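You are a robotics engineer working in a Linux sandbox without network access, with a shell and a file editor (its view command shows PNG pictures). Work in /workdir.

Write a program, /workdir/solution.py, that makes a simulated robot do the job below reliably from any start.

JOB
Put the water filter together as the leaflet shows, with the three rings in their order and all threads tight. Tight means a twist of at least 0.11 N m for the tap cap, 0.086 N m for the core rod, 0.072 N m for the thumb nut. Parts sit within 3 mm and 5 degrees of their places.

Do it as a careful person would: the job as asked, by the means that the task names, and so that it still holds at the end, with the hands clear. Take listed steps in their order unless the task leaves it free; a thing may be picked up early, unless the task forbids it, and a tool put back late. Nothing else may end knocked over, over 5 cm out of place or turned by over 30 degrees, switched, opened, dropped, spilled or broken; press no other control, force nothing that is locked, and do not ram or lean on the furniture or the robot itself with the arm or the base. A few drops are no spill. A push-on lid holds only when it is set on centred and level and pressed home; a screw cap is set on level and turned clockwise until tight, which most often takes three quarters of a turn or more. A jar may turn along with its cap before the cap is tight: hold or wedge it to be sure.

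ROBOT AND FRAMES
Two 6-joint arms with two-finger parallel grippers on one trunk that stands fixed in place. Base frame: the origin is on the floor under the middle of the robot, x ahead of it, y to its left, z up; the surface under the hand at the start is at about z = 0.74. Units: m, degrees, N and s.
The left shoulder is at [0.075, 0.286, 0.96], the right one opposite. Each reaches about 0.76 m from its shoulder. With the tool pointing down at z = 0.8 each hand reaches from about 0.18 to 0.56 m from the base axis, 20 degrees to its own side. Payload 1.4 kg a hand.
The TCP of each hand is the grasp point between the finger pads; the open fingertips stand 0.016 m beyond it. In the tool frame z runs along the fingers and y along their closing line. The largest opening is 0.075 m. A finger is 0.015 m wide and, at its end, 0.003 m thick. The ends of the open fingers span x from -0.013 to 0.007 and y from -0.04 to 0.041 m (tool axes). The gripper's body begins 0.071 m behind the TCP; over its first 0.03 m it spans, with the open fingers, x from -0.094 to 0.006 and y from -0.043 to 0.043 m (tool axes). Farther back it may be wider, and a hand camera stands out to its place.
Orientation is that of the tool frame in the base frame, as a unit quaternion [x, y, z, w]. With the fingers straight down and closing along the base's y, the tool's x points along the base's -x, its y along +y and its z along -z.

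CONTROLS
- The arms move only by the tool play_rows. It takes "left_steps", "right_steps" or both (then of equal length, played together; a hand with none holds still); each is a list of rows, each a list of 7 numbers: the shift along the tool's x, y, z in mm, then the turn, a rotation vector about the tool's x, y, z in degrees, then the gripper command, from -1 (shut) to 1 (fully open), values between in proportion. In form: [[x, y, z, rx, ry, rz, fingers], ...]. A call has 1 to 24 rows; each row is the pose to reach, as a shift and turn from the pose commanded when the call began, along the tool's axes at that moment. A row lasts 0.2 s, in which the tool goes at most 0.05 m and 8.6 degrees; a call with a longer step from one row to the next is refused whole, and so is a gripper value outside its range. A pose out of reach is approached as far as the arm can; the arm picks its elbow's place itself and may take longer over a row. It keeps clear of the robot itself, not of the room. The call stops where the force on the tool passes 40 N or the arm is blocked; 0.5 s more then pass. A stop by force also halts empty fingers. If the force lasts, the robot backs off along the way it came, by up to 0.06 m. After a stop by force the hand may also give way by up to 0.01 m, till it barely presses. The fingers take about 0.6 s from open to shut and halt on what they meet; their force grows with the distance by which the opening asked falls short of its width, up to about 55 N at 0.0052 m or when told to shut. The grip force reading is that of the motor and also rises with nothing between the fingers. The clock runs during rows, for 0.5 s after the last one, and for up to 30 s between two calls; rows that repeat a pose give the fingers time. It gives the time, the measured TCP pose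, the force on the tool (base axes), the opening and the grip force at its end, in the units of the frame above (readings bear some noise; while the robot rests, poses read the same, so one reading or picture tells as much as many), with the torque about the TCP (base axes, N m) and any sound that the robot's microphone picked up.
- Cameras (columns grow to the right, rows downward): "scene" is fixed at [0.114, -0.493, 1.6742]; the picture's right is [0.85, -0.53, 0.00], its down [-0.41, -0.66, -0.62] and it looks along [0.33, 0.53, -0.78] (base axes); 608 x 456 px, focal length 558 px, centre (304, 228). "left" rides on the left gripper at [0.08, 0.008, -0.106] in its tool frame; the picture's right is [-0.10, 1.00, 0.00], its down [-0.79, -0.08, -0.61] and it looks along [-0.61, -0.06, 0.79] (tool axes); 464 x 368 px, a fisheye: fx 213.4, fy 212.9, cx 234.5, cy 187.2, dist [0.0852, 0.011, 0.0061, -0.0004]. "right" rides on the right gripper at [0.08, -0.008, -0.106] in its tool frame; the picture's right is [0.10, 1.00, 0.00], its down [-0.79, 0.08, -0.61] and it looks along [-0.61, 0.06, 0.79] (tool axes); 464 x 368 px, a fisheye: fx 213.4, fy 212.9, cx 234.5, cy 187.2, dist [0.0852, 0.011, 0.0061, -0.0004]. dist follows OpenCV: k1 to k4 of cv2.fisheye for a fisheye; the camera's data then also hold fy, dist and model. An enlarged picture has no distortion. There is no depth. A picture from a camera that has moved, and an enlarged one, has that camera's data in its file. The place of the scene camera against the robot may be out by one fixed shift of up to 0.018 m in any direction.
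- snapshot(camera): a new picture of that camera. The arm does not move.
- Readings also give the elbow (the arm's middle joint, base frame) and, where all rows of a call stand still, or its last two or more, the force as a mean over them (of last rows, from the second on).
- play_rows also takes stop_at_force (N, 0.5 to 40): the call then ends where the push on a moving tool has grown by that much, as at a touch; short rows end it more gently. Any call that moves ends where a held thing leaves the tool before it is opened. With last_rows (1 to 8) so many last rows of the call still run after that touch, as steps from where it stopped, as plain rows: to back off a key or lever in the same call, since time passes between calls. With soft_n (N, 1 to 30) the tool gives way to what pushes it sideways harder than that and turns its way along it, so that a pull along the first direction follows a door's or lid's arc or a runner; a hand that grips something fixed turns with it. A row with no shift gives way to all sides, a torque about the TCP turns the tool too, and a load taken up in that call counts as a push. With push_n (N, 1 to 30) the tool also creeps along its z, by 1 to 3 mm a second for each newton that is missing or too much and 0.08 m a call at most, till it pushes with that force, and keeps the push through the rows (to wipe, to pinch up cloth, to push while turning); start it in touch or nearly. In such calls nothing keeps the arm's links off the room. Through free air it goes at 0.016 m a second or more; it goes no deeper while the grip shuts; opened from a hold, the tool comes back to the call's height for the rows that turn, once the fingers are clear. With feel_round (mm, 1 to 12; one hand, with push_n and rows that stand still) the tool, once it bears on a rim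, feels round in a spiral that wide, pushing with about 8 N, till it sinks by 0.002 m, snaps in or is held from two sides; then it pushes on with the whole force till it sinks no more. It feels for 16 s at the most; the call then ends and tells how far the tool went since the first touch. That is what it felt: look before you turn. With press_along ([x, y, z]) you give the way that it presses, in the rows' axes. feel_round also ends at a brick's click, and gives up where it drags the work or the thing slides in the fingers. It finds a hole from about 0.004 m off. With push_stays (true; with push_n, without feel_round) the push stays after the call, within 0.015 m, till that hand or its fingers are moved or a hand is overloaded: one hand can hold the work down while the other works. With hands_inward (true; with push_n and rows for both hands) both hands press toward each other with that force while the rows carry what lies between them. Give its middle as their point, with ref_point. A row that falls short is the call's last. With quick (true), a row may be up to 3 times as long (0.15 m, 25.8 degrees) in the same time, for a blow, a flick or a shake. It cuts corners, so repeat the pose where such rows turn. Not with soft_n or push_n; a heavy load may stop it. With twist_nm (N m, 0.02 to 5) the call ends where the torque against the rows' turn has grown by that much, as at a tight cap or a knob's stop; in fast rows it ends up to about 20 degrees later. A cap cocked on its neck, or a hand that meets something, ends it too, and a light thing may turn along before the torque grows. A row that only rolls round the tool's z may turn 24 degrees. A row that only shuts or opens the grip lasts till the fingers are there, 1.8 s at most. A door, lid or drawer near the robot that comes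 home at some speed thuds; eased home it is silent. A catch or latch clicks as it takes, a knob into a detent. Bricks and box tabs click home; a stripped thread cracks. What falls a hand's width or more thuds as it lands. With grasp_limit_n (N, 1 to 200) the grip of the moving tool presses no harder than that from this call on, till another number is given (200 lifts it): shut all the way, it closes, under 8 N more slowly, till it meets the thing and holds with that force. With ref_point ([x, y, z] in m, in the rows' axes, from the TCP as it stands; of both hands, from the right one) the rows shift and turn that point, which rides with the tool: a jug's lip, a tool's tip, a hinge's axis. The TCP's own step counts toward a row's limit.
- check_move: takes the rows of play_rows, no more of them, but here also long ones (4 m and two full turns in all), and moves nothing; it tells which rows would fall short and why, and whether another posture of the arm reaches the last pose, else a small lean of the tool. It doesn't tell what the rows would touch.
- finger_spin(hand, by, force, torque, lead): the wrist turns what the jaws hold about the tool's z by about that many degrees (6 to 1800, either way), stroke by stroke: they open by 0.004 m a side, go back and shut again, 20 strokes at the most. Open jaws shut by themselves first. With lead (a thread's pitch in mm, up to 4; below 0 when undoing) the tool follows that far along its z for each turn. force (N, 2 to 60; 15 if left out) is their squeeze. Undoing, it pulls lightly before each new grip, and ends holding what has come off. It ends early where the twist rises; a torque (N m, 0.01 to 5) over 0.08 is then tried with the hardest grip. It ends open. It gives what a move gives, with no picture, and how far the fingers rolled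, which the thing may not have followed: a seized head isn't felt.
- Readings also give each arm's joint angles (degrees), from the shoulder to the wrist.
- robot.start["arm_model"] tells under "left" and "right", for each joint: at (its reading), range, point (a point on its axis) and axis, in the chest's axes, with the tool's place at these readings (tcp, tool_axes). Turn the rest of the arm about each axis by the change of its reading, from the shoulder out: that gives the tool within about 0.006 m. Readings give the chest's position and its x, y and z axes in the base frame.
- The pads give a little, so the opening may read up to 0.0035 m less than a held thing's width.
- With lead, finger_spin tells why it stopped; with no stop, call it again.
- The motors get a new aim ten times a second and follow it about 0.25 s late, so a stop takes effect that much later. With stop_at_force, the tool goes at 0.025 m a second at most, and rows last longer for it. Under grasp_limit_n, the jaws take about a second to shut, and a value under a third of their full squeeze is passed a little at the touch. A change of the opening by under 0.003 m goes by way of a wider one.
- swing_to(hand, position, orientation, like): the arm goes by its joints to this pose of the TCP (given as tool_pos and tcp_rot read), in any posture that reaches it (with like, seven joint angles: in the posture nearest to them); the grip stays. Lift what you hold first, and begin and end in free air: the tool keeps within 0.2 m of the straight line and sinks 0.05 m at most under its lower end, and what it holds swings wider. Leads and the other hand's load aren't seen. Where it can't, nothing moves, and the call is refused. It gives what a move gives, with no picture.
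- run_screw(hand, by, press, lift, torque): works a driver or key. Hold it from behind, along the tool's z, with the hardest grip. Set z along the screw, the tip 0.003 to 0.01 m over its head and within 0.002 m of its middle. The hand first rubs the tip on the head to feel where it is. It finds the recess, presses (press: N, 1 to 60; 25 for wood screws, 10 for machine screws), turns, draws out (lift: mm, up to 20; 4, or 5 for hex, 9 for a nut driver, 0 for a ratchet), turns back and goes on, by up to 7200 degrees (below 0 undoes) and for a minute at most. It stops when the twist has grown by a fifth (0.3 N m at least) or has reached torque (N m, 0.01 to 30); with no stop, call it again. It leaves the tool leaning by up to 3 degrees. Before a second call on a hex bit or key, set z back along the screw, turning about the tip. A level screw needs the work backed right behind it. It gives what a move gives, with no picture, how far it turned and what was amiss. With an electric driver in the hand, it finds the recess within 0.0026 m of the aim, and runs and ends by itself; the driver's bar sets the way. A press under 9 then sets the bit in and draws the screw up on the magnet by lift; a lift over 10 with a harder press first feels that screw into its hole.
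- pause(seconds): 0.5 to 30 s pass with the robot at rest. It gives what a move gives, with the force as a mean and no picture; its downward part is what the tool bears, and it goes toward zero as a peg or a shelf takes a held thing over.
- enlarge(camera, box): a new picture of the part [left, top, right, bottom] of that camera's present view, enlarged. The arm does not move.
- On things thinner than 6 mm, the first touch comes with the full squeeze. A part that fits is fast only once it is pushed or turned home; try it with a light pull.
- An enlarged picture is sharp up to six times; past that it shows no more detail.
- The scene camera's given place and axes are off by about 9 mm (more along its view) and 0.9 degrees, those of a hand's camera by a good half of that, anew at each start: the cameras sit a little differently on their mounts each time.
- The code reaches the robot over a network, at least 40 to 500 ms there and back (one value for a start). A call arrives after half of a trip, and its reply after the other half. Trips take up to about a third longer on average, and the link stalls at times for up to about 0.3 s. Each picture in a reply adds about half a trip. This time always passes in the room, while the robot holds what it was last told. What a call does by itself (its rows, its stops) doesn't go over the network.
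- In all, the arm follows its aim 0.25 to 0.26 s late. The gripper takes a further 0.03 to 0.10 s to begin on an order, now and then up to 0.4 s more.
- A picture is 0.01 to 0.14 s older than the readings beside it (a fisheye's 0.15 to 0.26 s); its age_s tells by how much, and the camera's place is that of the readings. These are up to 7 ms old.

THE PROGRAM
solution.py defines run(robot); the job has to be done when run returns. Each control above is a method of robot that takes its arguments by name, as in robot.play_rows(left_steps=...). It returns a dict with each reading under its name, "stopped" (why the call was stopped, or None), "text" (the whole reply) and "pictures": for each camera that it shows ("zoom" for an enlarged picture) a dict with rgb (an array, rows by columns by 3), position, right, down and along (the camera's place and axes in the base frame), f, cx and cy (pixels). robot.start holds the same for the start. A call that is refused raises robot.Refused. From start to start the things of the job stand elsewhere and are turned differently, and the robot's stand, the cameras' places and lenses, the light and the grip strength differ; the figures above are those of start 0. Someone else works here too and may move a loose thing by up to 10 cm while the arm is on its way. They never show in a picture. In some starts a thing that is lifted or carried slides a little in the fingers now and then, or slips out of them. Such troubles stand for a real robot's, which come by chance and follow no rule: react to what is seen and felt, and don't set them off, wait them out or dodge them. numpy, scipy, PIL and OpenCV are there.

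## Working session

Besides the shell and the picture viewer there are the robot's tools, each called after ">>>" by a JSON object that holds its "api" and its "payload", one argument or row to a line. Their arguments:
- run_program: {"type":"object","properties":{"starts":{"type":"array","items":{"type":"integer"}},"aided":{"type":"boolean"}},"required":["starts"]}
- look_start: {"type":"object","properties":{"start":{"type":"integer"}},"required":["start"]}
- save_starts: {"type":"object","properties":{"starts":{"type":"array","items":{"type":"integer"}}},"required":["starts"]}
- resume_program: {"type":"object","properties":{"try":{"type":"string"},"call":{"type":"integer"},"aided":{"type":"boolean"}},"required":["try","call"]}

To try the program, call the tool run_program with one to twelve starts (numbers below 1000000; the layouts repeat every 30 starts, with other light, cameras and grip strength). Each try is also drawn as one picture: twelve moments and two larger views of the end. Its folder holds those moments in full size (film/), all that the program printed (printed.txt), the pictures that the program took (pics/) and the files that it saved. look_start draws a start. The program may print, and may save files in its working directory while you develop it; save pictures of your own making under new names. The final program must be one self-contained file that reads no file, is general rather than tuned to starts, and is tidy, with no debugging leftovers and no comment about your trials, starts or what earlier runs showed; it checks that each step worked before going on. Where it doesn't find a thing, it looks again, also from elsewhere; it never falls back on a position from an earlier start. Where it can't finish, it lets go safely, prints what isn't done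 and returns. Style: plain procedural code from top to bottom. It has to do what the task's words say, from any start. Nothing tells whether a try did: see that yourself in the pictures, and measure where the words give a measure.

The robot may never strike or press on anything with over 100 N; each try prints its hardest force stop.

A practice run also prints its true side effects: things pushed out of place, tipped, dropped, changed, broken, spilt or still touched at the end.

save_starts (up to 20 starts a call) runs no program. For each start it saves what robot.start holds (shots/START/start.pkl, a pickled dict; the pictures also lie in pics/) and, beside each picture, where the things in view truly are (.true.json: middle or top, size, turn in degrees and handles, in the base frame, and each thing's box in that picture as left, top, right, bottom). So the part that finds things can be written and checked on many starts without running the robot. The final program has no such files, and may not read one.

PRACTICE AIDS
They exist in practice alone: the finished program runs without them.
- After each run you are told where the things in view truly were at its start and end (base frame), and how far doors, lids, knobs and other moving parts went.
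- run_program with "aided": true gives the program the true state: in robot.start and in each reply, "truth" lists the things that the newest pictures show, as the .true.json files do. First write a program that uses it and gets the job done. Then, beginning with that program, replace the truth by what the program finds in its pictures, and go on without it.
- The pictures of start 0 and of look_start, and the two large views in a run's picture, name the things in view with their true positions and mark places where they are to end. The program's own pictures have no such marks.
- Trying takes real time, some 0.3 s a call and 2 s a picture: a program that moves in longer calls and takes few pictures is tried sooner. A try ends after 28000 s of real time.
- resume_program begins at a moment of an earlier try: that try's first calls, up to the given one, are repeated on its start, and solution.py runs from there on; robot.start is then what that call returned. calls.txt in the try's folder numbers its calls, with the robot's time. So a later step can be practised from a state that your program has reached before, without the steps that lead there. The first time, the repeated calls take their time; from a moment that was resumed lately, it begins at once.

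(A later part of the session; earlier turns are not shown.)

```bash
cd /workdir && cat prog/10_head.py prog/30_vision.py prog/60_survey.py prog/90_dev.py
```

```text
"""Put the water filter together.

Lengths are in mm and angles in degrees; a pose is a 4 x 4 matrix. Every part is round, so it is found by laying
the edges of its half section over the hand cameras' pictures. The same sightings calibrate the two arms.
"""
import cv2
import numpy as np
from scipy.spatial.transform import Rotation

X, Y, Z = np.eye(3)
HANDS = ("left", "right")
TABLE = 740.0

# Half sections as (radius, height) above the part's underside.
RING = [(8.7, 0.65), (21.85, 0.65), (22.15, 18.9), (21, 20.1), (9.6, 20.1), (8.7, 18.9), (8.7, 0.65)]
SECTION = {
    "tank": [(0, 0), (72, 0), (70, 35), (66, 39), (8, 39), (8, 129), (4, 129), (4, 165.4), (3, 167), (0, 167)],
    "tank wall": [(65, 39), (65, 135), (62.5, 135)],
    "tap": [(0, 22), (4.8, 22), (10.5, 39), (10.5, 70), (7.5, 70), (6.5, 68.5), (6.5, 45), (0, 45)],
    "plunger": [(0, 0), (3.7, 0), (5.96, 3), (6, 34.65), (5.15, 35.85), (0, 35.85)],
    "cap": [(0, 0), (11.3, 0), (16.15, 0), (16.15, 25.2), (0, 27)],
    "deck": [(4.5, 0), (60, 0), (61, 5.9), (69.5, 5.9), (69.5, 17.9), (67.2, 17.9), (65.9, 9.8), (14.2, 9.8),
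             (14.2, 20.4), (13, 21.9), (4.4, 21.9), (4.5, 0)],
    "gasket": [(14.75, 0), (28, 0), (28.05, 9.1), (14.6, 9.1), (14.75, 0)],
    "rod": [(0, 0), (8.06, 0), (8.1, 62.7), (6.5, 63), (3.85, 63), (3.7, 84), (3, 86), (0, 86)],
    "red ring": RING, "yellow ring": RING,
    "black ring": [(8.7, 0.2), (22, 0.2), (22.35, 18.4), (21.2, 19.6), (9.7, 19.6), (8.7, 18.4), (8.7, 0.2)],
    "sleeve": [(22.8, 1.5), (28.4, 0), (28.25, 65.5), (23.95, 65.5), (23, 64), (22.8, 1.5)],
    "plate": [(5.4, 0), (28.1, 0), (28.15, 9.15), (5.55, 9.15), (5.4, 0)],
    "nut": [(0, 0), (4.2, 0), (15.05, 0), (15.05, 18.35), (0, 20)],
    "upper tank": [(62, 0), (64.5, 0), (65, 12), (62, 12), (62, 0)],
    "upper wall": [(65, 12), (65, 118), (62.6, 118)],
    "lid": [(0, 0), (60, 0), (61, 6), (67, 6), (67, 10), (11, 15), (13, 35), (11, 37), (0, 37)],
}
CLEAR = ("tank wall", "upper wall")
# Parts that are spotted by their upright sides, as darker or lighter than what lies beside them.
SLIM = {"plunger": -1, "rod": 1}
# Parts that can fall over and be stood up again: those whose two ends differ, and all of them.
ONE_WAY = ("plunger", "cap", "rod", "nut")
TIPPY = ONE_WAY + ("red ring", "yellow ring", "black ring", "sleeve")
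TAP = np.array([107.7, 0, 0])
ON_TAP = ("plunger", "cap")
PIECES = {"tank": [("tank wall", 0 * X), ("tap", TAP)], "upper tank": [("upper wall", 0 * X)]}

# In the leaflet's order. rims: circles (radius, height) by which the part is spotted; tips: height of the
# fingertips on it; width: what they close on; seat: height of its underside in the finished filter; meets: the
# heights of its underside at which it has to find its way over or into something; force: of the grip, in N;
# wall: its radius, where the fingers take the part by its wall.
PART = {
    "tank": dict(colour="blue", rims=[(70, 35), (65, 135)], tips=110, width=17, seat=0, meets=[], force=40),
    "plunger": dict(colour="black", rims=[(6, 5), (6, 18), (6, 32)], tips=27, width=12, seat=46, meets=[70]),
    "cap": dict(colour="blue", rims=[(16, 1), (16, 25)], tips=15, width=32, seat=62, meets=[82, 70], force=30),
    "deck": dict(colour="blue", rims=[(69.5, 18)], tips=13.5, width=28, seat=129, meets=[167]),
    "gasket": dict(colour="orange", rims=[(28, 9)], tips=3, width=56, seat=139, meets=[167, 151]),
    "rod": dict(colour="white", rims=[(8, 42), (8, 58), (3.5, 85)], tips=44, width=16, seat=151, meets=[167], force=45),
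    "red ring": dict(colour="red", rims=[(22, 19)], tips=6, width=44, seat=151, meets=[237, 214]),
    "yellow ring": dict(colour="yellow", rims=[(22, 19)], tips=6, width=44, seat=171, meets=[237, 214]),
    "black ring": dict(colour="black", rims=[(22, 19)], tips=6, width=44, seat=191, meets=[237, 214]),
    "sleeve": dict(colour="white", rims=[(28, 65)], tips=46, width=56, seat=148, meets=[237, 211]),
    "plate": dict(colour="blue", rims=[(28, 9)], tips=3, width=56, seat=213, meets=[237]),
    "nut": dict(colour="white", rims=[(15, 18)], tips=7, width=30, seat=222, meets=[237], force=28),
    "upper tank": dict(colour=None, rims=[(64, 12), (64, 118)], tips=100, width=3.5, seat=139, meets=[245, 147],
                       force=45, wall=63.8),
    "lid": dict(colour="blue", rims=[(67, 10)], tips=20, width=26, seat=250, meets=[257]),
}

# The threads: the twist that is tight (N m), the pitch, and the turn from the first touch to the stop.
THREAD = {"cap": (0.11, 2.0, 1080), "rod": (0.086, 1.25, 2160), "nut": (0.072, 1.25, 2160)}
# What the joints' friction alone adds to the reading of a twist.
IDLE_TWIST = 0.1

# Ranges of hue, saturation and value; a second set tells how the colour looks when overexposed.
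COLOUR = {
    "blue": [[(203, 232), (0.33, 1), (0.1, 1)]],
    "red": [[(-5, 12), (0.42, 1), (0.2, 1)]],
    "orange": [[(11, 21), (0.55, 1), (0.25, 1)], [(16, 29), (0.28, 1), (0.93, 1)]],
    "yellow": [[(39, 58), (0.48, 1), (0.25, 1)], [(51, 82), (0.16, 1), (0.93, 1)]],
    "black": [[(0, 360), (0, 0.4), (0, 0.47)]],
    "white": [[(0, 360), (0, 0.2), (0.45, 1)]],
    "wood": [[(20, 42), (0.24, 0.56), (0.2, 1)], [(30, 52), (0.2, 0.5), (0.93, 1)]],
    None: [[(0, 360), (0, 1), (0, 1)]],
}

# Where the right hand looks at the table from: x, y, height, yaw and pitch. It rests at the last one.
VIEWPOINTS = [(330, -120, 270, 50, 5), (480, -170, 270, 0, 25), (330, -230, 250, -30, 0),
              (510, -420, 240, 25, 22), (270, -420, 270, 30, 5)]


# ---------------------------------------------------------------- pictures and models

def as_view(picture):
    axes = Rotation.from_matrix(np.array([picture["right"], picture["down"], picture["along"]]).T).as_matrix()
    return {"rgb": np.ascontiguousarray(picture["rgb"]), "pose": pose(axes, 1000 * np.array(picture["position"])),
            "f": np.array([picture["f"], picture.get("fy", picture["f"])]),
            "c": np.array([picture["cx"], picture["cy"]]) - 0.5,
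            "dist": picture["dist"] if picture.get("model") == "fisheye" else None,
            "mask": np.zeros(picture["rgb"].shape[:2], np.uint8)}


def project(view, points):
    v = (points - view["pose"][:3, 3]) @ view["pose"][:3, :3]
    if view["dist"] is None:
        return v[..., :2] / np.maximum(v[..., 2:], 1) * view["f"] + view["c"]
    side = np.hypot(v[..., 0], v[..., 1]) + 1e-9
    angle = np.arctan2(side, v[..., 2])
    bent = np.where(angle < 1.5, angle * np.polyval([*view["dist"][::-1], 1], angle ** 2), 3)
    return v[..., :2] * (bent / side)[..., None] * view["f"] + view["c"]


def sample(image, uv):
    flat = np.asarray(uv, np.float32).reshape(len(uv), -1, 2)
    out = cv2.remap(image, flat, None, cv2.INTER_LINEAR, borderMode=cv2.BORDER_REPLICATE)
    return out.reshape(uv.shape[:-1] + image.shape[2:])


def shown(view, uv):
    """Which pixels lie in the picture and are not behind the hand."""
    inside = np.all((uv > 3) & (uv < np.array(view["mask"].shape[::-1]) - 4), axis=-1)
    return inside & (sample(view["mask"], uv) == 0)


def model_of(name):
    """A model is a list of round pieces with their offsets, or else an array of edge points and their tangents."""
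    model = [(name, 0 * X)] + PIECES.get(name, [])
    for part in job["fitted"] if name == "tank" else ():
        model += [(piece, at + seat_of(part)) for piece, at in model_of(part)]
    return model


def seat_of(name):
    """Where a part belongs, in the tank's frame."""
    return TAP * (name in ON_TAP) + PART[name]["seat"] * Z


def corners(model, count=8):
    around = about(Z, np.arange(count) * 360 / count)[:, :3, 0]
    return np.vstack([at + r * around + z * Z for name, at in model for r, z in SECTION[name]])


def extent(model):
    """Middle and radius of a ball around the model."""
    points = model[0] if isinstance(model, np.ndarray) else corners(model)
    middle = (points.min(0) + points.max(0)) / 2
    return middle, np.linalg.norm(points - middle, axis=1).max()


def hidden(model, points, eye):
    """Which points the model's opaque pieces hide from the eye, all in the model's frame."""
    out = np.zeros(len(points), bool)
    rays = unit(eye - points)
    for name, at in model:
        s = np.array(SECTION[name], float)
        off = np.cross(points - at - s[:, 1].max() / 2 * Z, rays)
        near = ~out & (np.linalg.norm(off, axis=1) < np.hypot(s[:, 0].max(), s[:, 1].max() / 2))
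        if name in CLEAR or not near.any():
            continue
        r0, z0, dr, dz = s[:-1, 0], s[:-1, 1], np.diff(s[:, 0]), np.diff(s[:, 1])
        x, d, flat = points[near] - at, rays[near], dz == 0
        xx, xd, dd = ((a[:, :2] * b[:, :2]).sum(1)[:, None] for a, b in ((x, x), (x, d), (d, d)))
        with np.errstate(all="ignore"):
            t = (z0[flat] - x[:, 2:]) / d[:, 2:]
            along = (np.sqrt(xx + 2 * t * xd + t * t * dd) - r0[flat]) / dr[flat]
            hit = ((t > 0.15) & (along > 0) & (along < 1)).any(1)
            k = dr[~flat] / dz[~flat]
            r = r0[~flat] + k * (x[:, 2:] - z0[~flat])
            a, b, c = dd - (k * d[:, 2:]) ** 2, xd - r * k * d[:, 2:], xx - r * r
            root = np.sqrt(b * b - a * c)
            for t in ((-b - root) / a, (-b + root) / a):
                along = (x[:, 2:] + t * d[:, 2:] - z0[~flat]) / dz[~flat]
                hit |= ((t > 0.15) & (along >= 0) & (along <= 1)).any(1)
        out[near] = hit
    return out


def covered(view, points, covers):
    """Which points lie behind other things, given as (model, pose)."""
    out = np.zeros(len(points), bool)
    for model, T in covers:
        out |= hidden(model, apply(inverse(T), points), apply(inverse(T), place(view["pose"])))
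    return out


def outline(model, eye, angle):
    """Points and tangents of the edges that the eye sees, that many radians apart."""
    if isinstance(model, np.ndarray):
        return model
    points, tangents = [], []
    for name, at in model:
        s, e = SECTION[name], eye - at
        step = angle * np.linalg.norm(e - s[-2][1] * Z)
        for r, z in dict.fromkeys(s):
            if r > 0:
                a = np.linspace(0, 2 * np.pi, max(8, int(2 * np.pi * r / step)), endpoint=False)
                points.append(np.c_[r * np.cos(a), r * np.sin(a), 0 * a + z] + at)
                tangents.append(np.c_[-np.sin(a), np.cos(a), 0 * a])
        for (r0, z0), (r1, z1) in zip(s, s[1:]):
            graze = (r0 + (r1 - r0) * (e[2] - z0) / max(z1 - z0, 1e-6)) / (np.hypot(e[0], e[1]) + 1e-9)
            for side in (-1, 1) if z1 - z0 > step and abs(graze) < 1 else ():
                a = np.arctan2(e[1], e[0]) + side * np.arccos(graze)
                low, high = (np.array([r * np.cos(a), r * np.sin(a), z]) for r, z in ((r0, z0), (r1, z1)))
                n = max(1, int(np.linalg.norm(np.cross(high - low, unit(e - low))) / step))
                points.append(np.linspace(low, high, 2 * n + 1)[1::2] + at)
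                tangents.append(np.tile(unit(high - low), (n, 1)))
    points, tangents = np.vstack(points), np.vstack(tangents)
    seen = ~hidden(model, points, eye)
    return points[seen], tangents[seen]


def model_edges(view, model, T, covers=(), spacing=5.0):
    """The model's visible edge points, with their pixels and their normals in the picture."""
    points, tangents = outline(model, apply(inverse(T), place(view["pose"])), spacing / view["f"][0])
    uv = project(view, apply(T, points))
    normals = unit(project(view, apply(T, points + 0.05 * tangents)) - uv)[:, ::-1] * [1, -1]
    keep = shown(view, uv) & ~covered(view, apply(T, points), covers) if len(uv) else []
    return points[keep], uv[keep], normals[keep]


def edges_near(view, uv, normals, reach):
    """Offsets and strengths of the picture's edges along each normal."""
    if "soft" not in view:
        view["soft"] = cv2.GaussianBlur(view["rgb"].astype(np.float32), (0, 0), 0.8)
    offsets = np.arange(-reach - 2, reach + 3.0)
    line = uv[:, None] + offsets[:, None] * normals[:, None]
    side = (normals[:, ::-1] * [1, -1])[:, None]
    colour = sum(sample(view["soft"], line + k * side) for k in (-1.5, 0, 1.5)) / 3
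    slope = np.linalg.norm(colour[:, 2:] - colour[:, :-2], axis=2) / 2
    a, b, c = slope[:, :-2], slope[:, 1:-1], slope[:, 2:]
    peak = (b > a) & (b >= c) & (b > 1.5) & (b > 0.3 * cv2.dilate(slope, np.ones((1, 9)))[:, 1:-1])
    where = offsets[2:-2] + np.where(peak, 0.5 * (a - c) / np.minimum(a - 2 * b + c, -1e-6), 0)
    return where, np.where(peak, b * b / (b * b + 36), 0)


def fit(views, model, T, loose, widths=(5, 3, 2, 1.2, 0.8), covers=()):
    """The pose at which the model's edges lie on those of the pictures, the share that do, and its covariance.

    loose tells how well the pose was known: in mm, in degrees of lean and in degrees about the model's axis."""
    start, axis = T, np.outer(T[:3, 2], T[:3, 2])
    known = np.eye(6) / loose[0] ** 2
    known[3:, 3:] = (np.eye(3) - axis) / loose[1] ** 2 + axis / loose[2] ** 2
    for width in widths:
        found = []
        for view in views:
            points, uv, normals = model_edges(view, model, T, covers, 6 if view["dist"] is None else 2.5)
            if len(points) > 5:
                found.append((view, points, uv, normals, *edges_near(view, uv, normals, int(3 * width + 2))))
        if not found:
            return T, 0.0, inverse(known)
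        for _ in range(3):
            H, b, hits = known.copy(), known @ np.r_[place(start) - place(T), turn_of(start @ inverse(T))], []
            for view, points, uv, normals, where, strength in found:
                world = apply(T, points)
                along = (project(view, world + 0.01 * np.eye(4, 3)[:, None]) * normals).sum(2)
                slope = 100 * (along[:3] - along[3]).T
                J = np.c_[slope, np.radians(np.cross(world - place(T), slope))]
                miss = where - (along[3] - (uv * normals).sum(1))[:, None]
                like = strength * np.exp(-0.5 * (miss / width) ** 2)
                total = like.sum(1)
                weight = total / (total + 0.25) / (width + 0.5) ** 2
                H += J.T @ (J * weight[:, None])
                b += J.T @ (weight * (like * miss).sum(1) / (total + 1e-9))
                hits.append(like.max(1))
            step = np.linalg.solve(H, b)
            T = pose((turn(step[3:]) @ T)[:3, :3], place(T) + step[:3])
    return T, np.concatenate(hits).mean(), inverse(H)


def edge_field(rgb, valid):
    """Edge strength and direction as two images, such that edges along a given line give a positive sum."""
    soft = cv2.GaussianBlur(rgb.astype(np.float32), (0, 0), 0.8)
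    gx, gy = (cv2.Sobel(soft, cv2.CV_32F, a, 1 - a) / 8 for a in (1, 0))
    xx, yy, xy = (np.einsum("ijk,ijk->ij", a, b) for a, b in ((gx, gx), (gy, gy), (gx, gy)))
    gain = valid / (xx + yy + 30 + 0.5 * cv2.dilate(xx + yy, np.ones((3, 3))))
    return [cv2.GaussianBlur((g * gain).astype(np.float32), (0, 0), 1.0) for g in (xx - yy, 2 * xy)]


def edge_match(field, uv, normals):
    """For each pixel, how well edges at these offsets from it and with these normals agree with the field."""
    half, score = int(np.abs(uv).max()) + 1, 0
    for image, share in zip(field, (normals[:, 0] ** 2 - normals[:, 1] ** 2, 2 * normals[:, 0] * normals[:, 1])):
        stamp = np.zeros((2 * half + 1, 2 * half + 1), np.float32)
        np.add.at(stamp, tuple(np.rint(uv + half).astype(int).T[::-1]), share / len(uv))
        score = score + cv2.filter2D(image, -1, stamp, borderType=cv2.BORDER_CONSTANT)
    return score


def search(view, model, T, reach, depths=(0,), covers=(), sideways=np.inf):
    """The pose, within reach across the line of sight, at which the model's outline matches best."""
    middle, radius = extent(model)
    eye, half = place(view["pose"]), 1.15 * radius + reach
    sight = apply(T, middle) - eye
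    far, size = np.linalg.norm(sight), int(min(300, 90 * half / radius))
    across = unit(np.cross(view["pose"][:3, 1], sight))
    f, c = size / 2 / half * far, size // 2
    aimed = {"pose": pose(np.c_[across, np.cross(sight / far, across), sight / far], eye), "f": np.array([f, f]),
             "c": c, "dist": None, "mask": np.zeros((size, size), np.uint8)}
    u, v = np.meshgrid((np.arange(size) - c) / f, (np.arange(size) - c) / f)
    uv = project(view, apply(aimed["pose"], far * np.dstack([u, v, np.ones_like(u)])))
    smooth = cv2.GaussianBlur(view["rgb"], (0, 0), max(0.3, 0.4 * view["f"][0] / f))
    field, best = edge_field(sample(smooth, uv), shown(view, uv)), (0, T)
    for depth in depths:
        moved = shift(depth * sight / far) @ T
        _, uv, normals = model_edges(aimed, model, moved, covers, 1.5)
        if len(uv):
            score = edge_match(field, uv - c, normals) * (np.hypot(u, v) * far <= reach) * (np.abs(u) * far <= sideways)
            k = score.argmax()
            if score.flat[k] > best[0]:
                best = score.flat[k], shift(aimed["pose"][:3, :2] @ [u.flat[k], v.flat[k]] * (far + depth)) @ moved
    return best[1]


def search_table(view, model, T, reach, covers=()):
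    """The pose, slid over the table within reach, at which the model's outline matches best."""
    points, _, n = model_edges(view, model, T, covers, 4)
    if len(points) < 6:
        return T
    steps = np.linspace(-reach, reach, 2 * int(3 * reach ** 0.5) + 1)
    moves = np.stack(np.meshgrid(steps, steps, 0), -1).reshape(-1, 3)
    uv = project(view, apply(T, points) + moves[:, None])
    straight, slanted = (sample(image, uv) * shown(view, uv) for image in edge_field(view["rgb"], view["mask"] == 0))
    score = (straight * (n[:, 0] ** 2 - n[:, 1] ** 2) + 2 * slanted * n[:, 0] * n[:, 1]).mean(1)
    return shift(moves[score.argmax()]) @ T


def stance(hand, x, y, z, yaw, pitch):
    """A tool pose for the right hand, or its mirror image for the left; pitch leans the fingers outward."""
    side = 1 if hand == "right" else -1
    return shift([x, side * y, TABLE + z]) @ about(Z, side * yaw) @ about(Y, 180 - pitch)


def home(hand):
    return stance(hand, *VIEWPOINTS[-1])


def rest(hand):
    """Take this hand out of the other one's way."""
    if np.linalg.norm(place(tool_at(hand)) - place(home(hand))) > 40:
        travel(hand, home(hand))


def set_up(robot):
    job.clear()
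    job.update(robot=robot, fitted=[], turned=0, misses=[])
    forget_sightings()
    chest = pose(np.array(robot.start["chest axes"]).T, 1000 * np.array(robot.start["chest position"]))
    for hand, side in zip(HANDS, (1, -1)):
        lens = as_view(robot.start["pictures"][hand])
        mount = inverse(read_pose(robot.start, hand)) @ lens["pose"]
        arms[hand] = {"base": chest @ shift([60, 300 * side, 0]), "error": np.zeros(15), "lens": lens,
                      "given mount": mount, "mount": mount, "balance": np.eye(3), "opening": WIDE_OPEN,
                      "load": None, "droop": 0, "rounds": 0}
    note_reply(robot.start)
    for arm in arms.values():
        arm.update(aim=arm["q"], trail=arm["q"])


def look_round(hand):
    """Pictures of the table from all this hand's viewpoints, each time round from a little elsewhere."""
    arm, views = arms[hand], []
    aside = np.sin(arm["rounds"] * np.array([4, 2, 0, 1, 0])) * [20, 50, 0, -30, 0]
    arm["rounds"] += 1
    for viewpoint in VIEWPOINTS + aside:
        T = stance(hand, *viewpoint)
        if clearance(hand, joints_for(hand, T), WIDE_OPEN, others(), tool_at(other_hand(hand)), arm["load"]) > 10:
            travel(hand, T, None if arm["load"] else WIDE_OPEN)
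            views += [look(hand), look(hand, box=(132, 20, 332, 220))]
    return views


def survey():
    """Look over the table with both hands."""
    views = []
    first, second = sorted(HANDS, key=lambda hand: abs(tool_at(hand)[1, 3]))
    rest(second)
    for hand in (first, second):
        for viewpoint in VIEWPOINTS:
            travel(hand, stance(hand, *viewpoint), WIDE_OPEN)
            if find_fingers(hand):
                break
        else:
            raise RuntimeError("a hand camera does not show its fingers")
        balance_colours(hand)
        views += look_round(hand)
    keep("survey", views)  #DEV
    map_table(views)
    map_ground(views)
    for name in PART:
        things.setdefault(name, {"pose": np.eye(4), "state": "lost"})


import pickle, sys, time, traceback, base64, zlib
np.set_printoptions(precision=1, suppress=True, linewidth=200)
NM={'tap plunger':'plunger','tap cap':'cap','thumb nut':'nut','core rod':'rod','mineral ring':'red ring','sand ring':'yellow ring','carbon ring':'black ring','gasket':'gasket','end plate':'plate','ceramic sleeve':'sleeve','filter deck':'deck','filter lid':'lid','upper tank':'upper tank','lower tank':'tank'}
DEV={'n':0,'truth':{},'f':None,'t':0,'k':0}
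def true_pose(t):
    p=np.array(t['centre'])*1000;p[2]=t['foot_top_z'][0]*1000
    if t['name']=='lower tank':return shift(p)@about(Z,t['yaw']-90)@shift(-23*X)
    return shift(p)
def truly(n):
    t=DEV['truth'].get(n)
    if not t:return ''
    k=DEV['truth']['tank']
    return f"T {place(inverse(true_pose(k))@true_pose(t))-seat_of(n)*[1,1,0]} rel {(t['yaw']-k['yaw'])%360:.0f} tilt {t['tilt']} tank {place(true_pose(k))[:2].round().astype(int)} {k['yaw']:.0f}/{k['tilt']}"
def log(*a):
    print(f"[{DEV['n']} {DEV['t']:.0f}]",*[round(float(x),2) if isinstance(x,(float,np.floating)) else x for x in a],file=DEV['f'],flush=True)
def state():
    return dict(job={k:v for k,v in job.items() if k!='robot'},arms={h:dict(a,lens=dict(a['lens'],rgb=None)) for h,a in arms.items()},things=things,truth=DEV['truth'],n=DEV['n'])
def keep(tag,views=(),**more):
    pickle.dump(dict(state(),views=[dict({k:x for k,x in v.items() if k not in('soft',)},rgb=cv2.imencode('.png',v['rgb'])[1],mask=cv2.imencode('.png',v['mask'])[1]) for v in views],**more),open(f"k{DEV['n']:04d}_{tag.replace(' ','_')}.pkl",'wb'))
class Spy:
    def __init__(s,r):s.r=r;s.start=r.start;s.Refused=r.Refused;s.see(r.start)
    def see(s,r):
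        for t in r.get('truth',[]):
            if t['name'] in NM:DEV['truth'][NM[t['name']]]=t
        DEV['t']=r.get('time',DEV['t'])
    def __getattr__(s,name):
        def f(**kw):
            r=getattr(s.r,name)(**kw);DEV['n']+=1;s.see(r)
            ex=[l for l in r['text'].split('\n') if not l.startswith(('left_','right_','time','chest','taken','left joints','right joints')) and 'times; it' not in l]
            if (ex or r['stopped']) and name!='check_move':log('  ##',name,ex)
            return r
        return f
def run(robot):
    DEV['f']=open('out.txt','w');t0=time.time();robot=Spy(robot)
    try:
        if STATE:
            st=min(pickle.loads(zlib.decompress(base64.b64decode(STATE))),key=lambda d:sum(np.linalg.norm(np.subtract(d['job']['reply'][h+'_tool_pos'],robot.start[h+'_tool_pos'])) for h in HANDS));job.update(st['job'],robot=robot);arms.update(st['arms']);things.update(st['things']);DEV['n']=st['n'];DEV['truth']={**st['truth'],**DEV['truth']}
        experiment(robot)
    except Exception:
        log(traceback.format_exc());keep('crash')
    log('real',time.time()-t0,'cpu',time.process_time())
```

```bash
cd /workdir && cat prog/20_geometry.py | sed -n 1,110p; cat exp/drop2.py; cat tools/t_flip.py; cat tools/dev.py 2>/dev/null | head -60; ls tools; ls -d runs/033*
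```

```text
# Joint limits, the lag that friction leaves in each joint, and the play between each motor and its link.
LOWEST = np.array([-140, -85, 30, -87, -87, -117])
HIGHEST = np.array([140, 117, 172, 87, 87, 117])
LAG = np.array([0.28, 0.55, 0.5, 0.35, 0.33, 0.3])
PLAY = np.array([0.15, 0.05, 0.04, 0.05, 0.08, 0.07])
# Stiffness of the joints, from N m a radian to N mm a square degree.
STIFFNESS = np.array([80, 80, 80, 40, 10, 10]) * 1000 * np.radians(1) ** 2
# The soft wrist gives under the hand's weight, much as if the tool were set back by this.
SAG = -6.5 * Z
# The upper front edge (x, z) of the platform that the arms stand on, and the radius and top of an arm's post.
PLATFORM = np.array([162, 855])
POST = np.array([76, 45])

# The middle of the fingers' ends, and a finger's outline from its front root round the tip to its back (tool frame).
TIP = np.array([1.0, 0, 16])
FINGER = np.array([[13, 22, -60], [9, 6.3, -16.7], [6.9, 1.7, 13.6], [4.7, 0, 16], [-8.5, 0, 14.8], [-45, 0.9, -33]])
WIDE_OPEN = 75.0

# The stretch of table within the arms' reach, as its two corners.
FIELD = np.array([[150, -720], [800, 720]])
# How high above a tray's floor the fingertips are clear of its rim.
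RIM = 12

# The sides from which a part may be taken, and how far the fingers may lean outward.
YAWS = np.arange(-180, 180, 10)
PITCHES = np.array([-25, -15, -5, 5, 13, 21, 28, 35, 41, 46])
TANK_WEIGHT = 5.5

# What is known while the job runs.
job, arms, things = {}, {}, {}


# ---------------------------------------------------------------- geometry

def unit(v):
    return v / (np.linalg.norm(v, axis=-1, keepdims=True) + 1e-12)


def pose(R=np.eye(3), p=0 * X):
    T = np.zeros(np.broadcast_shapes(np.shape(R)[:-2], np.shape(p)[:-1]) + (4, 4))
    T[..., :3, :3], T[..., :3, 3], T[..., 3, 3] = R, p, 1
    return T


def shift(p):
    return pose(p=p)


def turn(v):
    """The turn by a rotation vector, or by each of many."""
    R = Rotation.from_rotvec(np.radians(np.reshape(v, (-1, 3)))).as_matrix()
    return pose(R.reshape(np.shape(v) + (3,)))


def about(axis, angle):
    return turn(np.multiply.outer(angle, axis))


def turn_of(T):
    v = Rotation.from_matrix(T[..., :3, :3].reshape(-1, 3, 3)).as_rotvec()
    return np.degrees(v).reshape(T.shape[:-2] + (3,))


def place(T):
    return T[..., :3, 3].copy()


def inverse(T):
    return np.linalg.inv(T)


def apply(T, points):
    return points @ T[:3, :3].T + T[:3, 3]


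def heading(v):
    return np.degrees(np.arctan2(v[..., 1], v[..., 0]))


def lean(T):
    return np.degrees(np.arccos(np.clip(T[2, 2], -1, 1)))


def pitch_of(T):
    """How far a tool's fingers lean away from its camera."""
    return np.degrees(np.arcsin(-T[2, 0]))


def on_table(T):
    return shift([*place(T)[:2], TABLE]) @ about(Z, heading(T[:3, 0]))


def at_rest(T):
    """The pose with a slight lean left out; a part that lies on its side has its y axis level."""
    tilt = 90 * round(lean(T) / 90)
    if tilt != 90:
        return shift(place(T)) @ about(Z, heading(T[:3, 0])) @ about(X, tilt)
    return shift(place(T)) @ about(Z, heading(T[:3, 2])) @ about(Y, 90 if abs(lean(T) - 90) < 18 else lean(T))


def fallen(T):
    return lean(T) > 45


def stands(T):
    """Whether a part at this pose stands on the table or on a tray."""
    return T[2, 3] < TABLE + 15 and not fallen(T)


def drop(name,k):
    v,hand,*how=choose_grip(name,lambda h,_,g:np.zeros((len(g),1)))
    if v<0:raise RuntimeError('no grip')
    take(name,hand,*how);lift_clear(hand)
    T=tool_at(hand);at=place(T@shift(TIP));rng=np.random.default_rng(int(at[0]*10));to=at+np.r_[np.clip(420-at[0],-80,80),0,rng.uniform(20,70)]
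    for tip in (-45,35,-30,20,0):
        goal=shift(to-at)@T@shift(TIP)@about(Y,-tip*(1.3 if name in('cap','nut','red ring') else 1))@shift(-TIP)
        G=shift(to)@about(Z,YAWS)@shift(-to)@goal
        m=merit(hand,G,35,PART[name]['width']+12,others(name))
        if m.max()>1.5:break
    travel(hand,G[(m+.4*rng.random(36)).argmax()]);play(hand,[arms[hand]['aim']]*2,PART[name]['width']+15);play(hand,[arms[hand]['aim']]*8,0)
def experiment(robot):
    set_up(robot);persist(survey);recover()
    for k,name in enumerate(('plunger','rod','sleeve','cap','nut','red ring')):
        try:
            persist(drop,name,k);log('DROP',name)
            persist(lambda:0);t=DEV['truth'][name];log('STOOD',name,place(things[name]['pose']),t['centre'],t['tilt'])
        except RuntimeError as e:
            t=DEV['truth'][name];log('FAIL',name,e,t['centre'],t['tilt'])
            for h in HANDS:withdraw(h)
            del things[name]
# right_way_round on all kept upright sightings: ratio flipped/normal
import dev
from dev import *
R={}
def lg(*a):
    if 'way round' in a[0]:R.setdefault(a[1],[]).append((round(a[2],1),f[5:-4]))
dev.log=lg
for n in ONE_WAY:
    for f in sorted(glob.glob(f'runs/{sys.argv[1]}/k*sight_{n}.pkl')):
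        d=restore(f);v=d['views'][0]
        if fit([v],model_of(n),d['T'],(4,1,3),(0.8,),others(n))[1]>.35 and colour_share(v,n,d['T'],others(n))[0]>.3:right_way_round([v],n,d['T'])
    print(n,len(R[n]),np.percentile([r[0] for r in R[n]],[50,90]),sorted(R[n])[-5:],flush=True)
# offline helpers: loads prog/*.py into one namespace
import os
os.environ['OMP_NUM_THREADS']=os.environ['OPENBLAS_NUM_THREADS']='1'
import glob,pickle,json,sys,time
from PIL import Image
for f in sorted(glob.glob('/workdir/prog/[0-8]*.py')):exec(compile(open(f).read(),f,'exec'))
np.set_printoptions(precision=2,suppress=True,linewidth=200)
def log(*a):print(*a)
def show(*a,**k):pass
NM={'tap plunger':'plunger','tap cap':'cap','thumb nut':'nut','core rod':'rod','mineral ring':'red ring','sand ring':'yellow ring','carbon ring':'black ring','gasket':'gasket','end plate':'plate','ceramic sleeve':'sleeve','filter deck':'deck','filter lid':'lid','upper tank':'upper tank','lower tank':'tank'}
def true_pose(t):
    p=np.array(t['centre'])*1000;p[2]=t['foot_top_z'][0]*1000
    if t['name']=='lower tank':return shift(p)@about(Z,t['yaw']-90)@shift(-23*X)
    return shift(p)
def mont(ims,cols,fn='/workdir/tmp/m.png'):
    h=max(i.shape[0] for i in ims);w=max(i.shape[1] for i in ims);M=np.zeros((h*((len(ims)+cols-1)//cols),w*cols,3),np.uint8)
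    for k,i in enumerate(ims):M[k//cols*h:k//cols*h+i.shape[0],k%cols*w:k%cols*w+i.shape[1]]=i
    Image.fromarray(M).save(fn)
def overlay(view,items,sc=1):
    im=cv2.resize(view['rgb'],None,fx=sc,fy=sc,interpolation=cv2.INTER_CUBIC)
    for m,T in items:
        for u in model_edges(view,m,T,spacing=6/sc)[1]:cv2.circle(im,tuple(np.rint(((u+.5)*sc-.5)*16).astype(int)),12,(0,255,0),-1,cv2.LINE_AA,4)
    return im
def load_old(run):
    L=pickle.load(open(run+'/log.pkl','rb'));fs=[f for f in sorted(glob.glob(run+'/pics/*.png')) if '/000_' not in f]
    T={};out=[];k=0
    for l in L:
        for x in l[2].get('truth',[]):
            if x['name'] in NM:T.setdefault(NM[x['name']],true_pose(x))
        if 'left_tool_pos' in l[2]:last=l[2]
        if l[3]:
            pic=dict(list(l[3].values())[0]);pic['rgb']=np.array(Image.open(fs[k]).convert('RGB'));v=as_view(pic);v.update(tag=l[5],cam=l[1]['camera'],file=fs[k],read=last);out.append(v);k+=1
    return out,T
def restore(fn):
    d=pickle.load(open(sorted(glob.glob(fn))[-1],'rb'))
    for a,k in((job,'job'),(arms,'arms'),(things,'things')):a.clear();a.update(d[k])
    for v in d['views']:
        v['rgb']=cv2.imdecode(v['rgb'],-1);v['mask']=cv2.imdecode(v['mask'],-1)
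    return d
bias.py
build.py
bundle.py
cal0.py
cal1.py
cal2.py
cal3.py
cal4.py
cal5.py
cal6.py
cal7.py
cal8.py
col.py
colours.py
dev.py
final.py
fing.py
k2.py
kin.py
lay.py
leaf.py
lib0.py
lib1.py
margins.py
mock.py
mont.py
moved.py
pecks.py
rand.sh
rand_sum.sh
refine.py
seg.sh
show.py
slides.py
slips.py
stats.py
stiff.py
strokes.py
sub.py
t_assign.py
t_bore.py
t_cap.py
t_drift.py
t_flip.py
t_hand.py
t_hand2.py
t_head.py
t_head2.py
t_lie.py
t_lost.py
t_map.py
t_map2.py
t_map3.py
t_margin.py
t_plan.py
t_sec.py
t_see.py
t_see2.py
t_stage.py
t_tap.py
t_up.py
t_up2.py
t_way.py
t_way2.py
t_zone.py
tail.sh
tanks.py
tight.py
runs/033_start300
runs/033_start301
runs/033_start302
runs/033_start304
runs/033_start306
runs/033_start307
runs/033_start311
runs/033_start313
```

```bash
cd /workdir && grep -n "way round" runs/033_*/out.txt | cut -c1-100 | head -100
```

```text
runs/033_start300/out.txt:76:[92 135]   way round rod -11.28
runs/033_start300/out.txt:80:[96 152]   way round rod -8.68
runs/033_start300/out.txt:87:[104 162]   way round rod -4.67
runs/033_start300/out.txt:94:[112 171]   way round rod -4.19
runs/033_start300/out.txt:101:[122 182]   way round rod -4.94
runs/033_start300/out.txt:153:[195 284]   way round cap -2.7
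runs/033_start300/out.txt:157:[199 298]   way round cap -12.31
runs/033_start300/out.txt:164:[210 314]   way round cap -16.41
runs/033_start300/out.txt:189:[247 362]   way round nut -4.87
runs/033_start300/out.txt:193:[251 376]   way round nut -10.07
runs/033_start300/out.txt:200:[263 396]   way round nut -10.8
runs/033_start301/out.txt:55:[68 100]   way round plunger -3.19
runs/033_start301/out.txt:70:[86 129]   way round plunger -0.0
runs/033_start301/out.txt:73:[89 145]   way round plunger -25.67
runs/033_start301/out.txt:79:[100 162]   way round plunger -21.09
runs/033_start301/out.txt:83:[102 165]   way round plunger -4.55
runs/033_start301/out.txt:90:[114 182]   way round plunger -9.71
runs/033_start301/out.txt:119:[146 220]   way round rod -11.08
runs/033_start301/out.txt:122:[149 236]   way round rod -3.72
runs/033_start301/out.txt:129:[160 251]   way round rod 6.94
runs/033_start301/out.txt:134:[163 256]   way round rod 1.87
runs/033_start301/out.txt:255:[582 841]   way round cap 7.5
runs/033_start301/out.txt:259:[586 863]   way round rod -7.0
runs/033_start301/out.txt:265:[598 881]   way round rod -3.97
runs/033_start301/out.txt:279:[618 899]   way round cap -7.08
runs/033_start301/out.txt:282:[621 913]   way round cap -15.65
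runs/033_start301/out.txt:288:[631 928]   way round cap -26.38
runs/033_start301/out.txt:304:[663 966]   way round nut -12.1
runs/033_start302/out.txt:67:[94 123]   way round rod -7.81
runs/033_start302/out.txt:71:[98 140]   way round rod 0.87
runs/033_start302/out.txt:77:[108 156]   way round rod 4.93
runs/033_start302/out.txt:82:[111 160]   way round rod 10.83
runs/033_start302/out.txt:158:[252 335]   way round cap 10.9
runs/033_start302/out.txt:161:[255 348]   way round cap 11.11
runs/033_start302/out.txt:176:[276 368]   way round nut -14.46
runs/033_start302/out.txt:201:[312 422]   way round nut -8.4
runs/033_start302/out.txt:204:[315 435]   way round nut -8.81
runs/033_start302/out.txt:210:[325 448]   way round nut -8.35
runs/033_start304/out.txt:365:[537 765]   way round cap -16.04
runs/033_start304/out.txt:392:[577 816]   way round nut -5.67
runs/033_start304/out.txt:396:[581 828]   way round nut -8.36
runs/033_start304/out.txt:403:[593 845]   way round nut -9.87
runs/033_start306/out.txt:49:[78 95]   way round plunger -11.48
runs/033_start306/out.txt:86:[132 173]   way round rod -7.65
runs/033_start306/out.txt:90:[136 189]   way round rod -3.31
runs/033_start306/out.txt:97:[143 201]   way round rod -2.45
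runs/033_start306/out.txt:150:[200 268]   way round cap 14.43
runs/033_start306/out.txt:154:[204 281]   way round cap 10.79
runs/033_start306/out.txt:183:[241 318]   way round nut -1.86
runs/033_start306/out.txt:187:[245 330]   way round nut -8.45
runs/033_start306/out.txt:193:[256 345]   way round nut -11.36
runs/033_start307/out.txt:57:[75 108]   way round plunger -5.95
runs/033_start307/out.txt:61:[79 124]   way round plunger -4.68
runs/033_start307/out.txt:68:[91 143]   way round plunger -11.29
runs/033_start307/out.txt:104:[125 184]   way round rod -4.76
runs/033_start307/out.txt:128:[147 218]   way round rod -10.41
runs/033_start307/out.txt:176:[202 306]   way round cap -9.75
runs/033_start307/out.txt:180:[206 320]   way round cap -19.45
runs/033_start307/out.txt:187:[220 342]   way round cap -22.64
runs/033_start307/out.txt:219:[277 411]   way round nut -10.78
runs/033_start307/out.txt:244:[318 473]   way round nut -0.17
runs/033_start307/out.txt:264:[342 510]   way round nut -0.95
runs/033_start307/out.txt:267:[345 524]   way round nut 0.43
runs/033_start307/out.txt:274:[356 539]   way round nut -7.34
runs/033_start311/out.txt:77:[92 121]   way round rod -10.75
runs/033_start311/out.txt:81:[96 136]   way round rod -0.73
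runs/033_start311/out.txt:88:[108 154]   way round rod 5.47
runs/033_start311/out.txt:93:[111 156]   way round rod -11.65
runs/033_start311/out.txt:100:[125 173]   way round rod -3.06
runs/033_start311/out.txt:105:[128 178]   way round rod 9.45
runs/033_start311/out.txt:109:[130 182]   way round rod -12.97
runs/033_start311/out.txt:115:[140 197]   way round rod -14.66
runs/033_start311/out.txt:163:[226 303]   way round cap -3.92
runs/033_start311/out.txt:167:[230 317]   way round cap -16.99
runs/033_start311/out.txt:174:[242 333]   way round cap -24.32
runs/033_start311/out.txt:196:[278 369]   way round nut 9.85
runs/033_start311/out.txt:199:[282 385]   way round nut 6.55
runs/033_start313/out.txt:69:[82 102]   way round plunger -8.18
runs/033_start313/out.txt:82:[100 134]   way round plunger -24.86
runs/033_start313/out.txt:89:[112 150]   way round plunger -19.79
runs/033_start313/out.txt:94:[115 153]   way round plunger -6.32
runs/033_start313/out.txt:101:[126 168]   way round plunger -9.46
runs/033_start313/out.txt:133:[163 206]   way round rod -8.71
runs/033_start313/out.txt:137:[167 222]   way round rod -6.08
runs/033_start313/out.txt:143:[177 236]   way round rod -10.48
runs/033_start313/out.txt:148:[180 239]   way round rod -2.03
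runs/033_start313/out.txt:155:[191 256]   way round rod 2.07
runs/033_start313/out.txt:160:[194 260]   way round rod 5.5
runs/033_start313/out.txt:273:[373 467]   way round nut 13.1
runs/033_start313/out.txt:277:[377 480]   way round nut 4.82
```

```bash
cd /workdir && cat tools/show.py; for s in 300 302 306 307 311 313; do echo == $s; ls runs/033_start$s | grep -E "cap|nut" | tr '\n' ' '; echo; grep -E "STOOD|FAIL" runs/033_start$s/out.txt | cut -c1-140; done
```

```text
# show.py COLS SIZE pkl[:view] ... : montage of kept views with fitted overlays
from dev import *
ims=[]
for a in sys.argv[3:]:
    g,_,k=a.partition(':')
    for f in sorted(glob.glob('runs/'+g+'*.pkl'))[:1 if k.endswith('f') else 99]:
        d=restore(f);n=os.path.basename(f)[6:-4].split('_',1)[-1].replace('_',' ');v=d['views'][int(k.rstrip('fn') or -1)]
        it=[(model_of(n),d['T'])] if 'T' in d and 'n' not in k else []
        if 'tank' in d and 'n' not in k:it.append((model_of('tank'),d['tank']))
        im=overlay(v,it);s=int(sys.argv[2])/im.shape[1];im=cv2.resize(im,None,fx=s,fy=s,interpolation=cv2.INTER_AREA)
        cv2.putText(im,f[14:-4],(3,12),0,.4,(255,0,255),1);ims.append(im)
mont(ims,int(sys.argv[1]))
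== 300
k0163_sight_cap.pkl k0174_sight_cap.pkl k0178_done_cap.pkl k0195_stray_cap.pkl k0199_sight_cap.pkl k0210_sight_cap.pkl k0215_sight_nut.pkl k0227_sight_nut.pkl k0231_done_nut.pkl k0247_stray_nut.pkl k0251_sight_nut.pkl k0263_sight_nut.pkl 
[60 93] STOOD plunger [365.7  30.3 787.1] [0.423, -0.114, 0.75] 90
[141 209] FAIL rod the rod has fallen over [0.438, -0.303, 0.754] 86
[160 241] STOOD sleeve [476.4  21.  977.7] [0.405, -0.125, 0.774] 86
[210 314] STOOD cap [ 416.4 -544.4  742. ] [0.409, -0.546, 0.753] 180
[263 396] STOOD nut [413.1 569.6 741.2] [0.411, 0.566, 0.75] 0
[301 448] STOOD red ring [ 386.4 -166.2  747.1] [0.378, -0.165, 0.759] 15
== 302
k0218_sight_cap.pkl k0229_sight_cap.pkl k0233_done_cap.pkl k0252_stray_cap.pkl k0255_sight_cap.pkl k0259_sight_nut.pkl k0276_stray_nut.pkl k0280_sight_nut.pkl k0292_sight_nut.pkl k0296_done_nut.pkl k0312_stray_nut.pkl k0315_sight_nut.pkl k0325_sight_nut.pkl 
[60 85] STOOD plunger [403.8  67.  787. ] [0.387, 0.178, 0.746] 90
[111 160] STOOD rod [ 461.  -371.8  741. ] [0.457, -0.37, 0.783] 0
[214 299] STOOD sleeve [ 411.6 -521.9  741.4] [0.406, -0.518, 0.772] 180
[255 348] STOOD cap [ 580.3 -326.7  742.8] [0.574, -0.326, 0.753] 180
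[325 448] STOOD nut [ 388.9 -320.6  742.3] [0.382, -0.319, 0.75] 0
[443 595] STOOD red ring [411.9 -44.6 745.8] [0.404, -0.042, 0.76] 17
== 306
k0166_sight_cap.pkl k0177_sight_cap.pkl k0181_done_cap.pkl k0200_stray_cap.pkl k0204_sight_cap.pkl k0206_sight_nut.pkl k0218_sight_nut.pkl k0222_done_nut.pkl k0241_stray_nut.pkl k0245_sight_nut.pkl k0256_sight_nut.pkl 
[97 135] STOOD plunger [425.1 -26.3 786.7] [0.352, -0.204, 0.75] 90
[143 201] FAIL rod the rod has fallen over [0.572, -0.314, 0.752] 90
[162 230] STOOD sleeve [532.8 -30.5 977. ] [0.42, -0.183, 0.772] 90
[204 281] STOOD cap [ 449.1 -438.5  741.6] [0.45, -0.439, 0.753] 180
[256 345] STOOD nut [ 408.8 -561.7  741.1] [0.408, -0.563, 0.75] 0
[339 433] STOOD red ring [ 527.  -170.1  744. ] [0.527, -0.171, 0.754] 180
== 307
k0169_sight_cap.pkl k0180_sight_cap.pkl k0184_done_cap.pkl k0202_stray_cap.pkl k0206_sight_cap.pkl k0220_sight_cap.pkl k0222_sight_nut.pkl k0234_sight_nut.pkl k0238_done_nut.pkl k0257_stray_nut.pkl k0260_done_nut.pkl k0277_stray_nut.pkl k0281_sight_nut.pkl k0300_stray_nut.pkl k0318_stray_nut.pkl k0323_sight_nut.pkl k0342_stray_nut.pkl k0345_sight_nut.pkl k0356_sight_nut.pkl 
[91 143] STOOD plunger [ 462.6 -470.5  741.3] [0.474, -0.466, 0.758] 0
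[147 218] FAIL rod the rod has fallen over [0.619, -0.316, 0.752] 90
[166 261] STOOD sleeve [546.8 -34.4 979.5] [0.312, -0.104, 0.768] 90
[220 342] STOOD cap [ 410.3 -567.   741.8] [0.421, -0.564, 0.753] 0
[356 539] STOOD nut [ 508.7 -417.2  742.6] [0.52, -0.414, 0.75] 180
[390 582] STOOD red ring [ 418.5 -238.1  743.8] [0.427, -0.237, 0.754] 0
== 311
k0193_sight_cap.pkl k0205_sight_cap.pkl k0209_done_cap.pkl k0226_stray_cap.pkl k0230_sight_cap.pkl k0242_sight_cap.pkl k0245_sight_nut.pkl k0256_sight_nut.pkl k0260_done_nut.pkl k0278_stray_nut.pkl k0282_sight_nut.pkl 
[58 84] STOOD plunger [350.3  27.7 785.5] [0.341, -0.469, 0.746] 90
[140 197] STOOD rod [ 442.6 -520.9  739.6] [0.422, -0.522, 0.783] 0
[190 264] STOOD sleeve [ 528.8 -361.3  739.8] [0.506, -0.367, 0.772] 180
[242 333] STOOD cap [ 409.  -409.7  740.3] [0.385, -0.413, 0.753] 0
[282 385] STOOD nut [ 403.3 -104.   745.2] [0.382, -0.105, 0.754] 180
[323 429] STOOD red ring [ 444.5 -201.7  741.6] [0.423, -0.203, 0.754] 0
== 313
k0085_sight_nut.pkl k0096_sight_nut.pkl k0271_sight_cap.pkl k0282_sight_cap.pkl k0340_sight_nut.pkl k0353_sight_nut.pkl k0356_done_nut.pkl k0373_stray_nut.pkl k0377_sight_nut.pkl 
[126 168] STOOD plunger [ 492.8 -406.9  741.2] [0.491, -0.402, 0.758] 0
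[194 260] STOOD rod [ 440.5 -542.3  739.6] [0.438, -0.538, 0.783] 0
[267 355] STOOD sleeve [ 413.6 -642.3  741. ] [0.411, -0.636, 0.773] 180
[318 407] FAIL cap the tank is not where it was [0.537, -0.45, 0.753] 0
[377 480] STOOD nut [ 467.6 -602.1  742.7] [0.346, -0.555, 0.75] 0
[412 520] STOOD red ring [ 403.  -207.7  744.7] [0.331, -0.233, 0.754] 0
```

```bash
cd /workdir && python tools/show.py 5 300 '033_start300/k0163_sight:0n' '033_start300/k0199_sight:0n' '033_start300/k0210_sight:0n' '033_start302/k0255_sight:0n' '033_start306/k0204_sight:0n' '033_start307/k0206_sight:0n' '033_start307/k0220_sight:0n' '033_start311/k0230_sight:0n' '033_start307/k0345_sight:0n' '033_start307/k0356_sight:0n' '033_start311/k0282_sight:0n' '033_start313/k0377_sight:0n' '033_start300/k0251_sight:0n' '033_start300/k0263_sight:0n' '033_start302/k0315_sight:0n'
```

```text
(no output)
```

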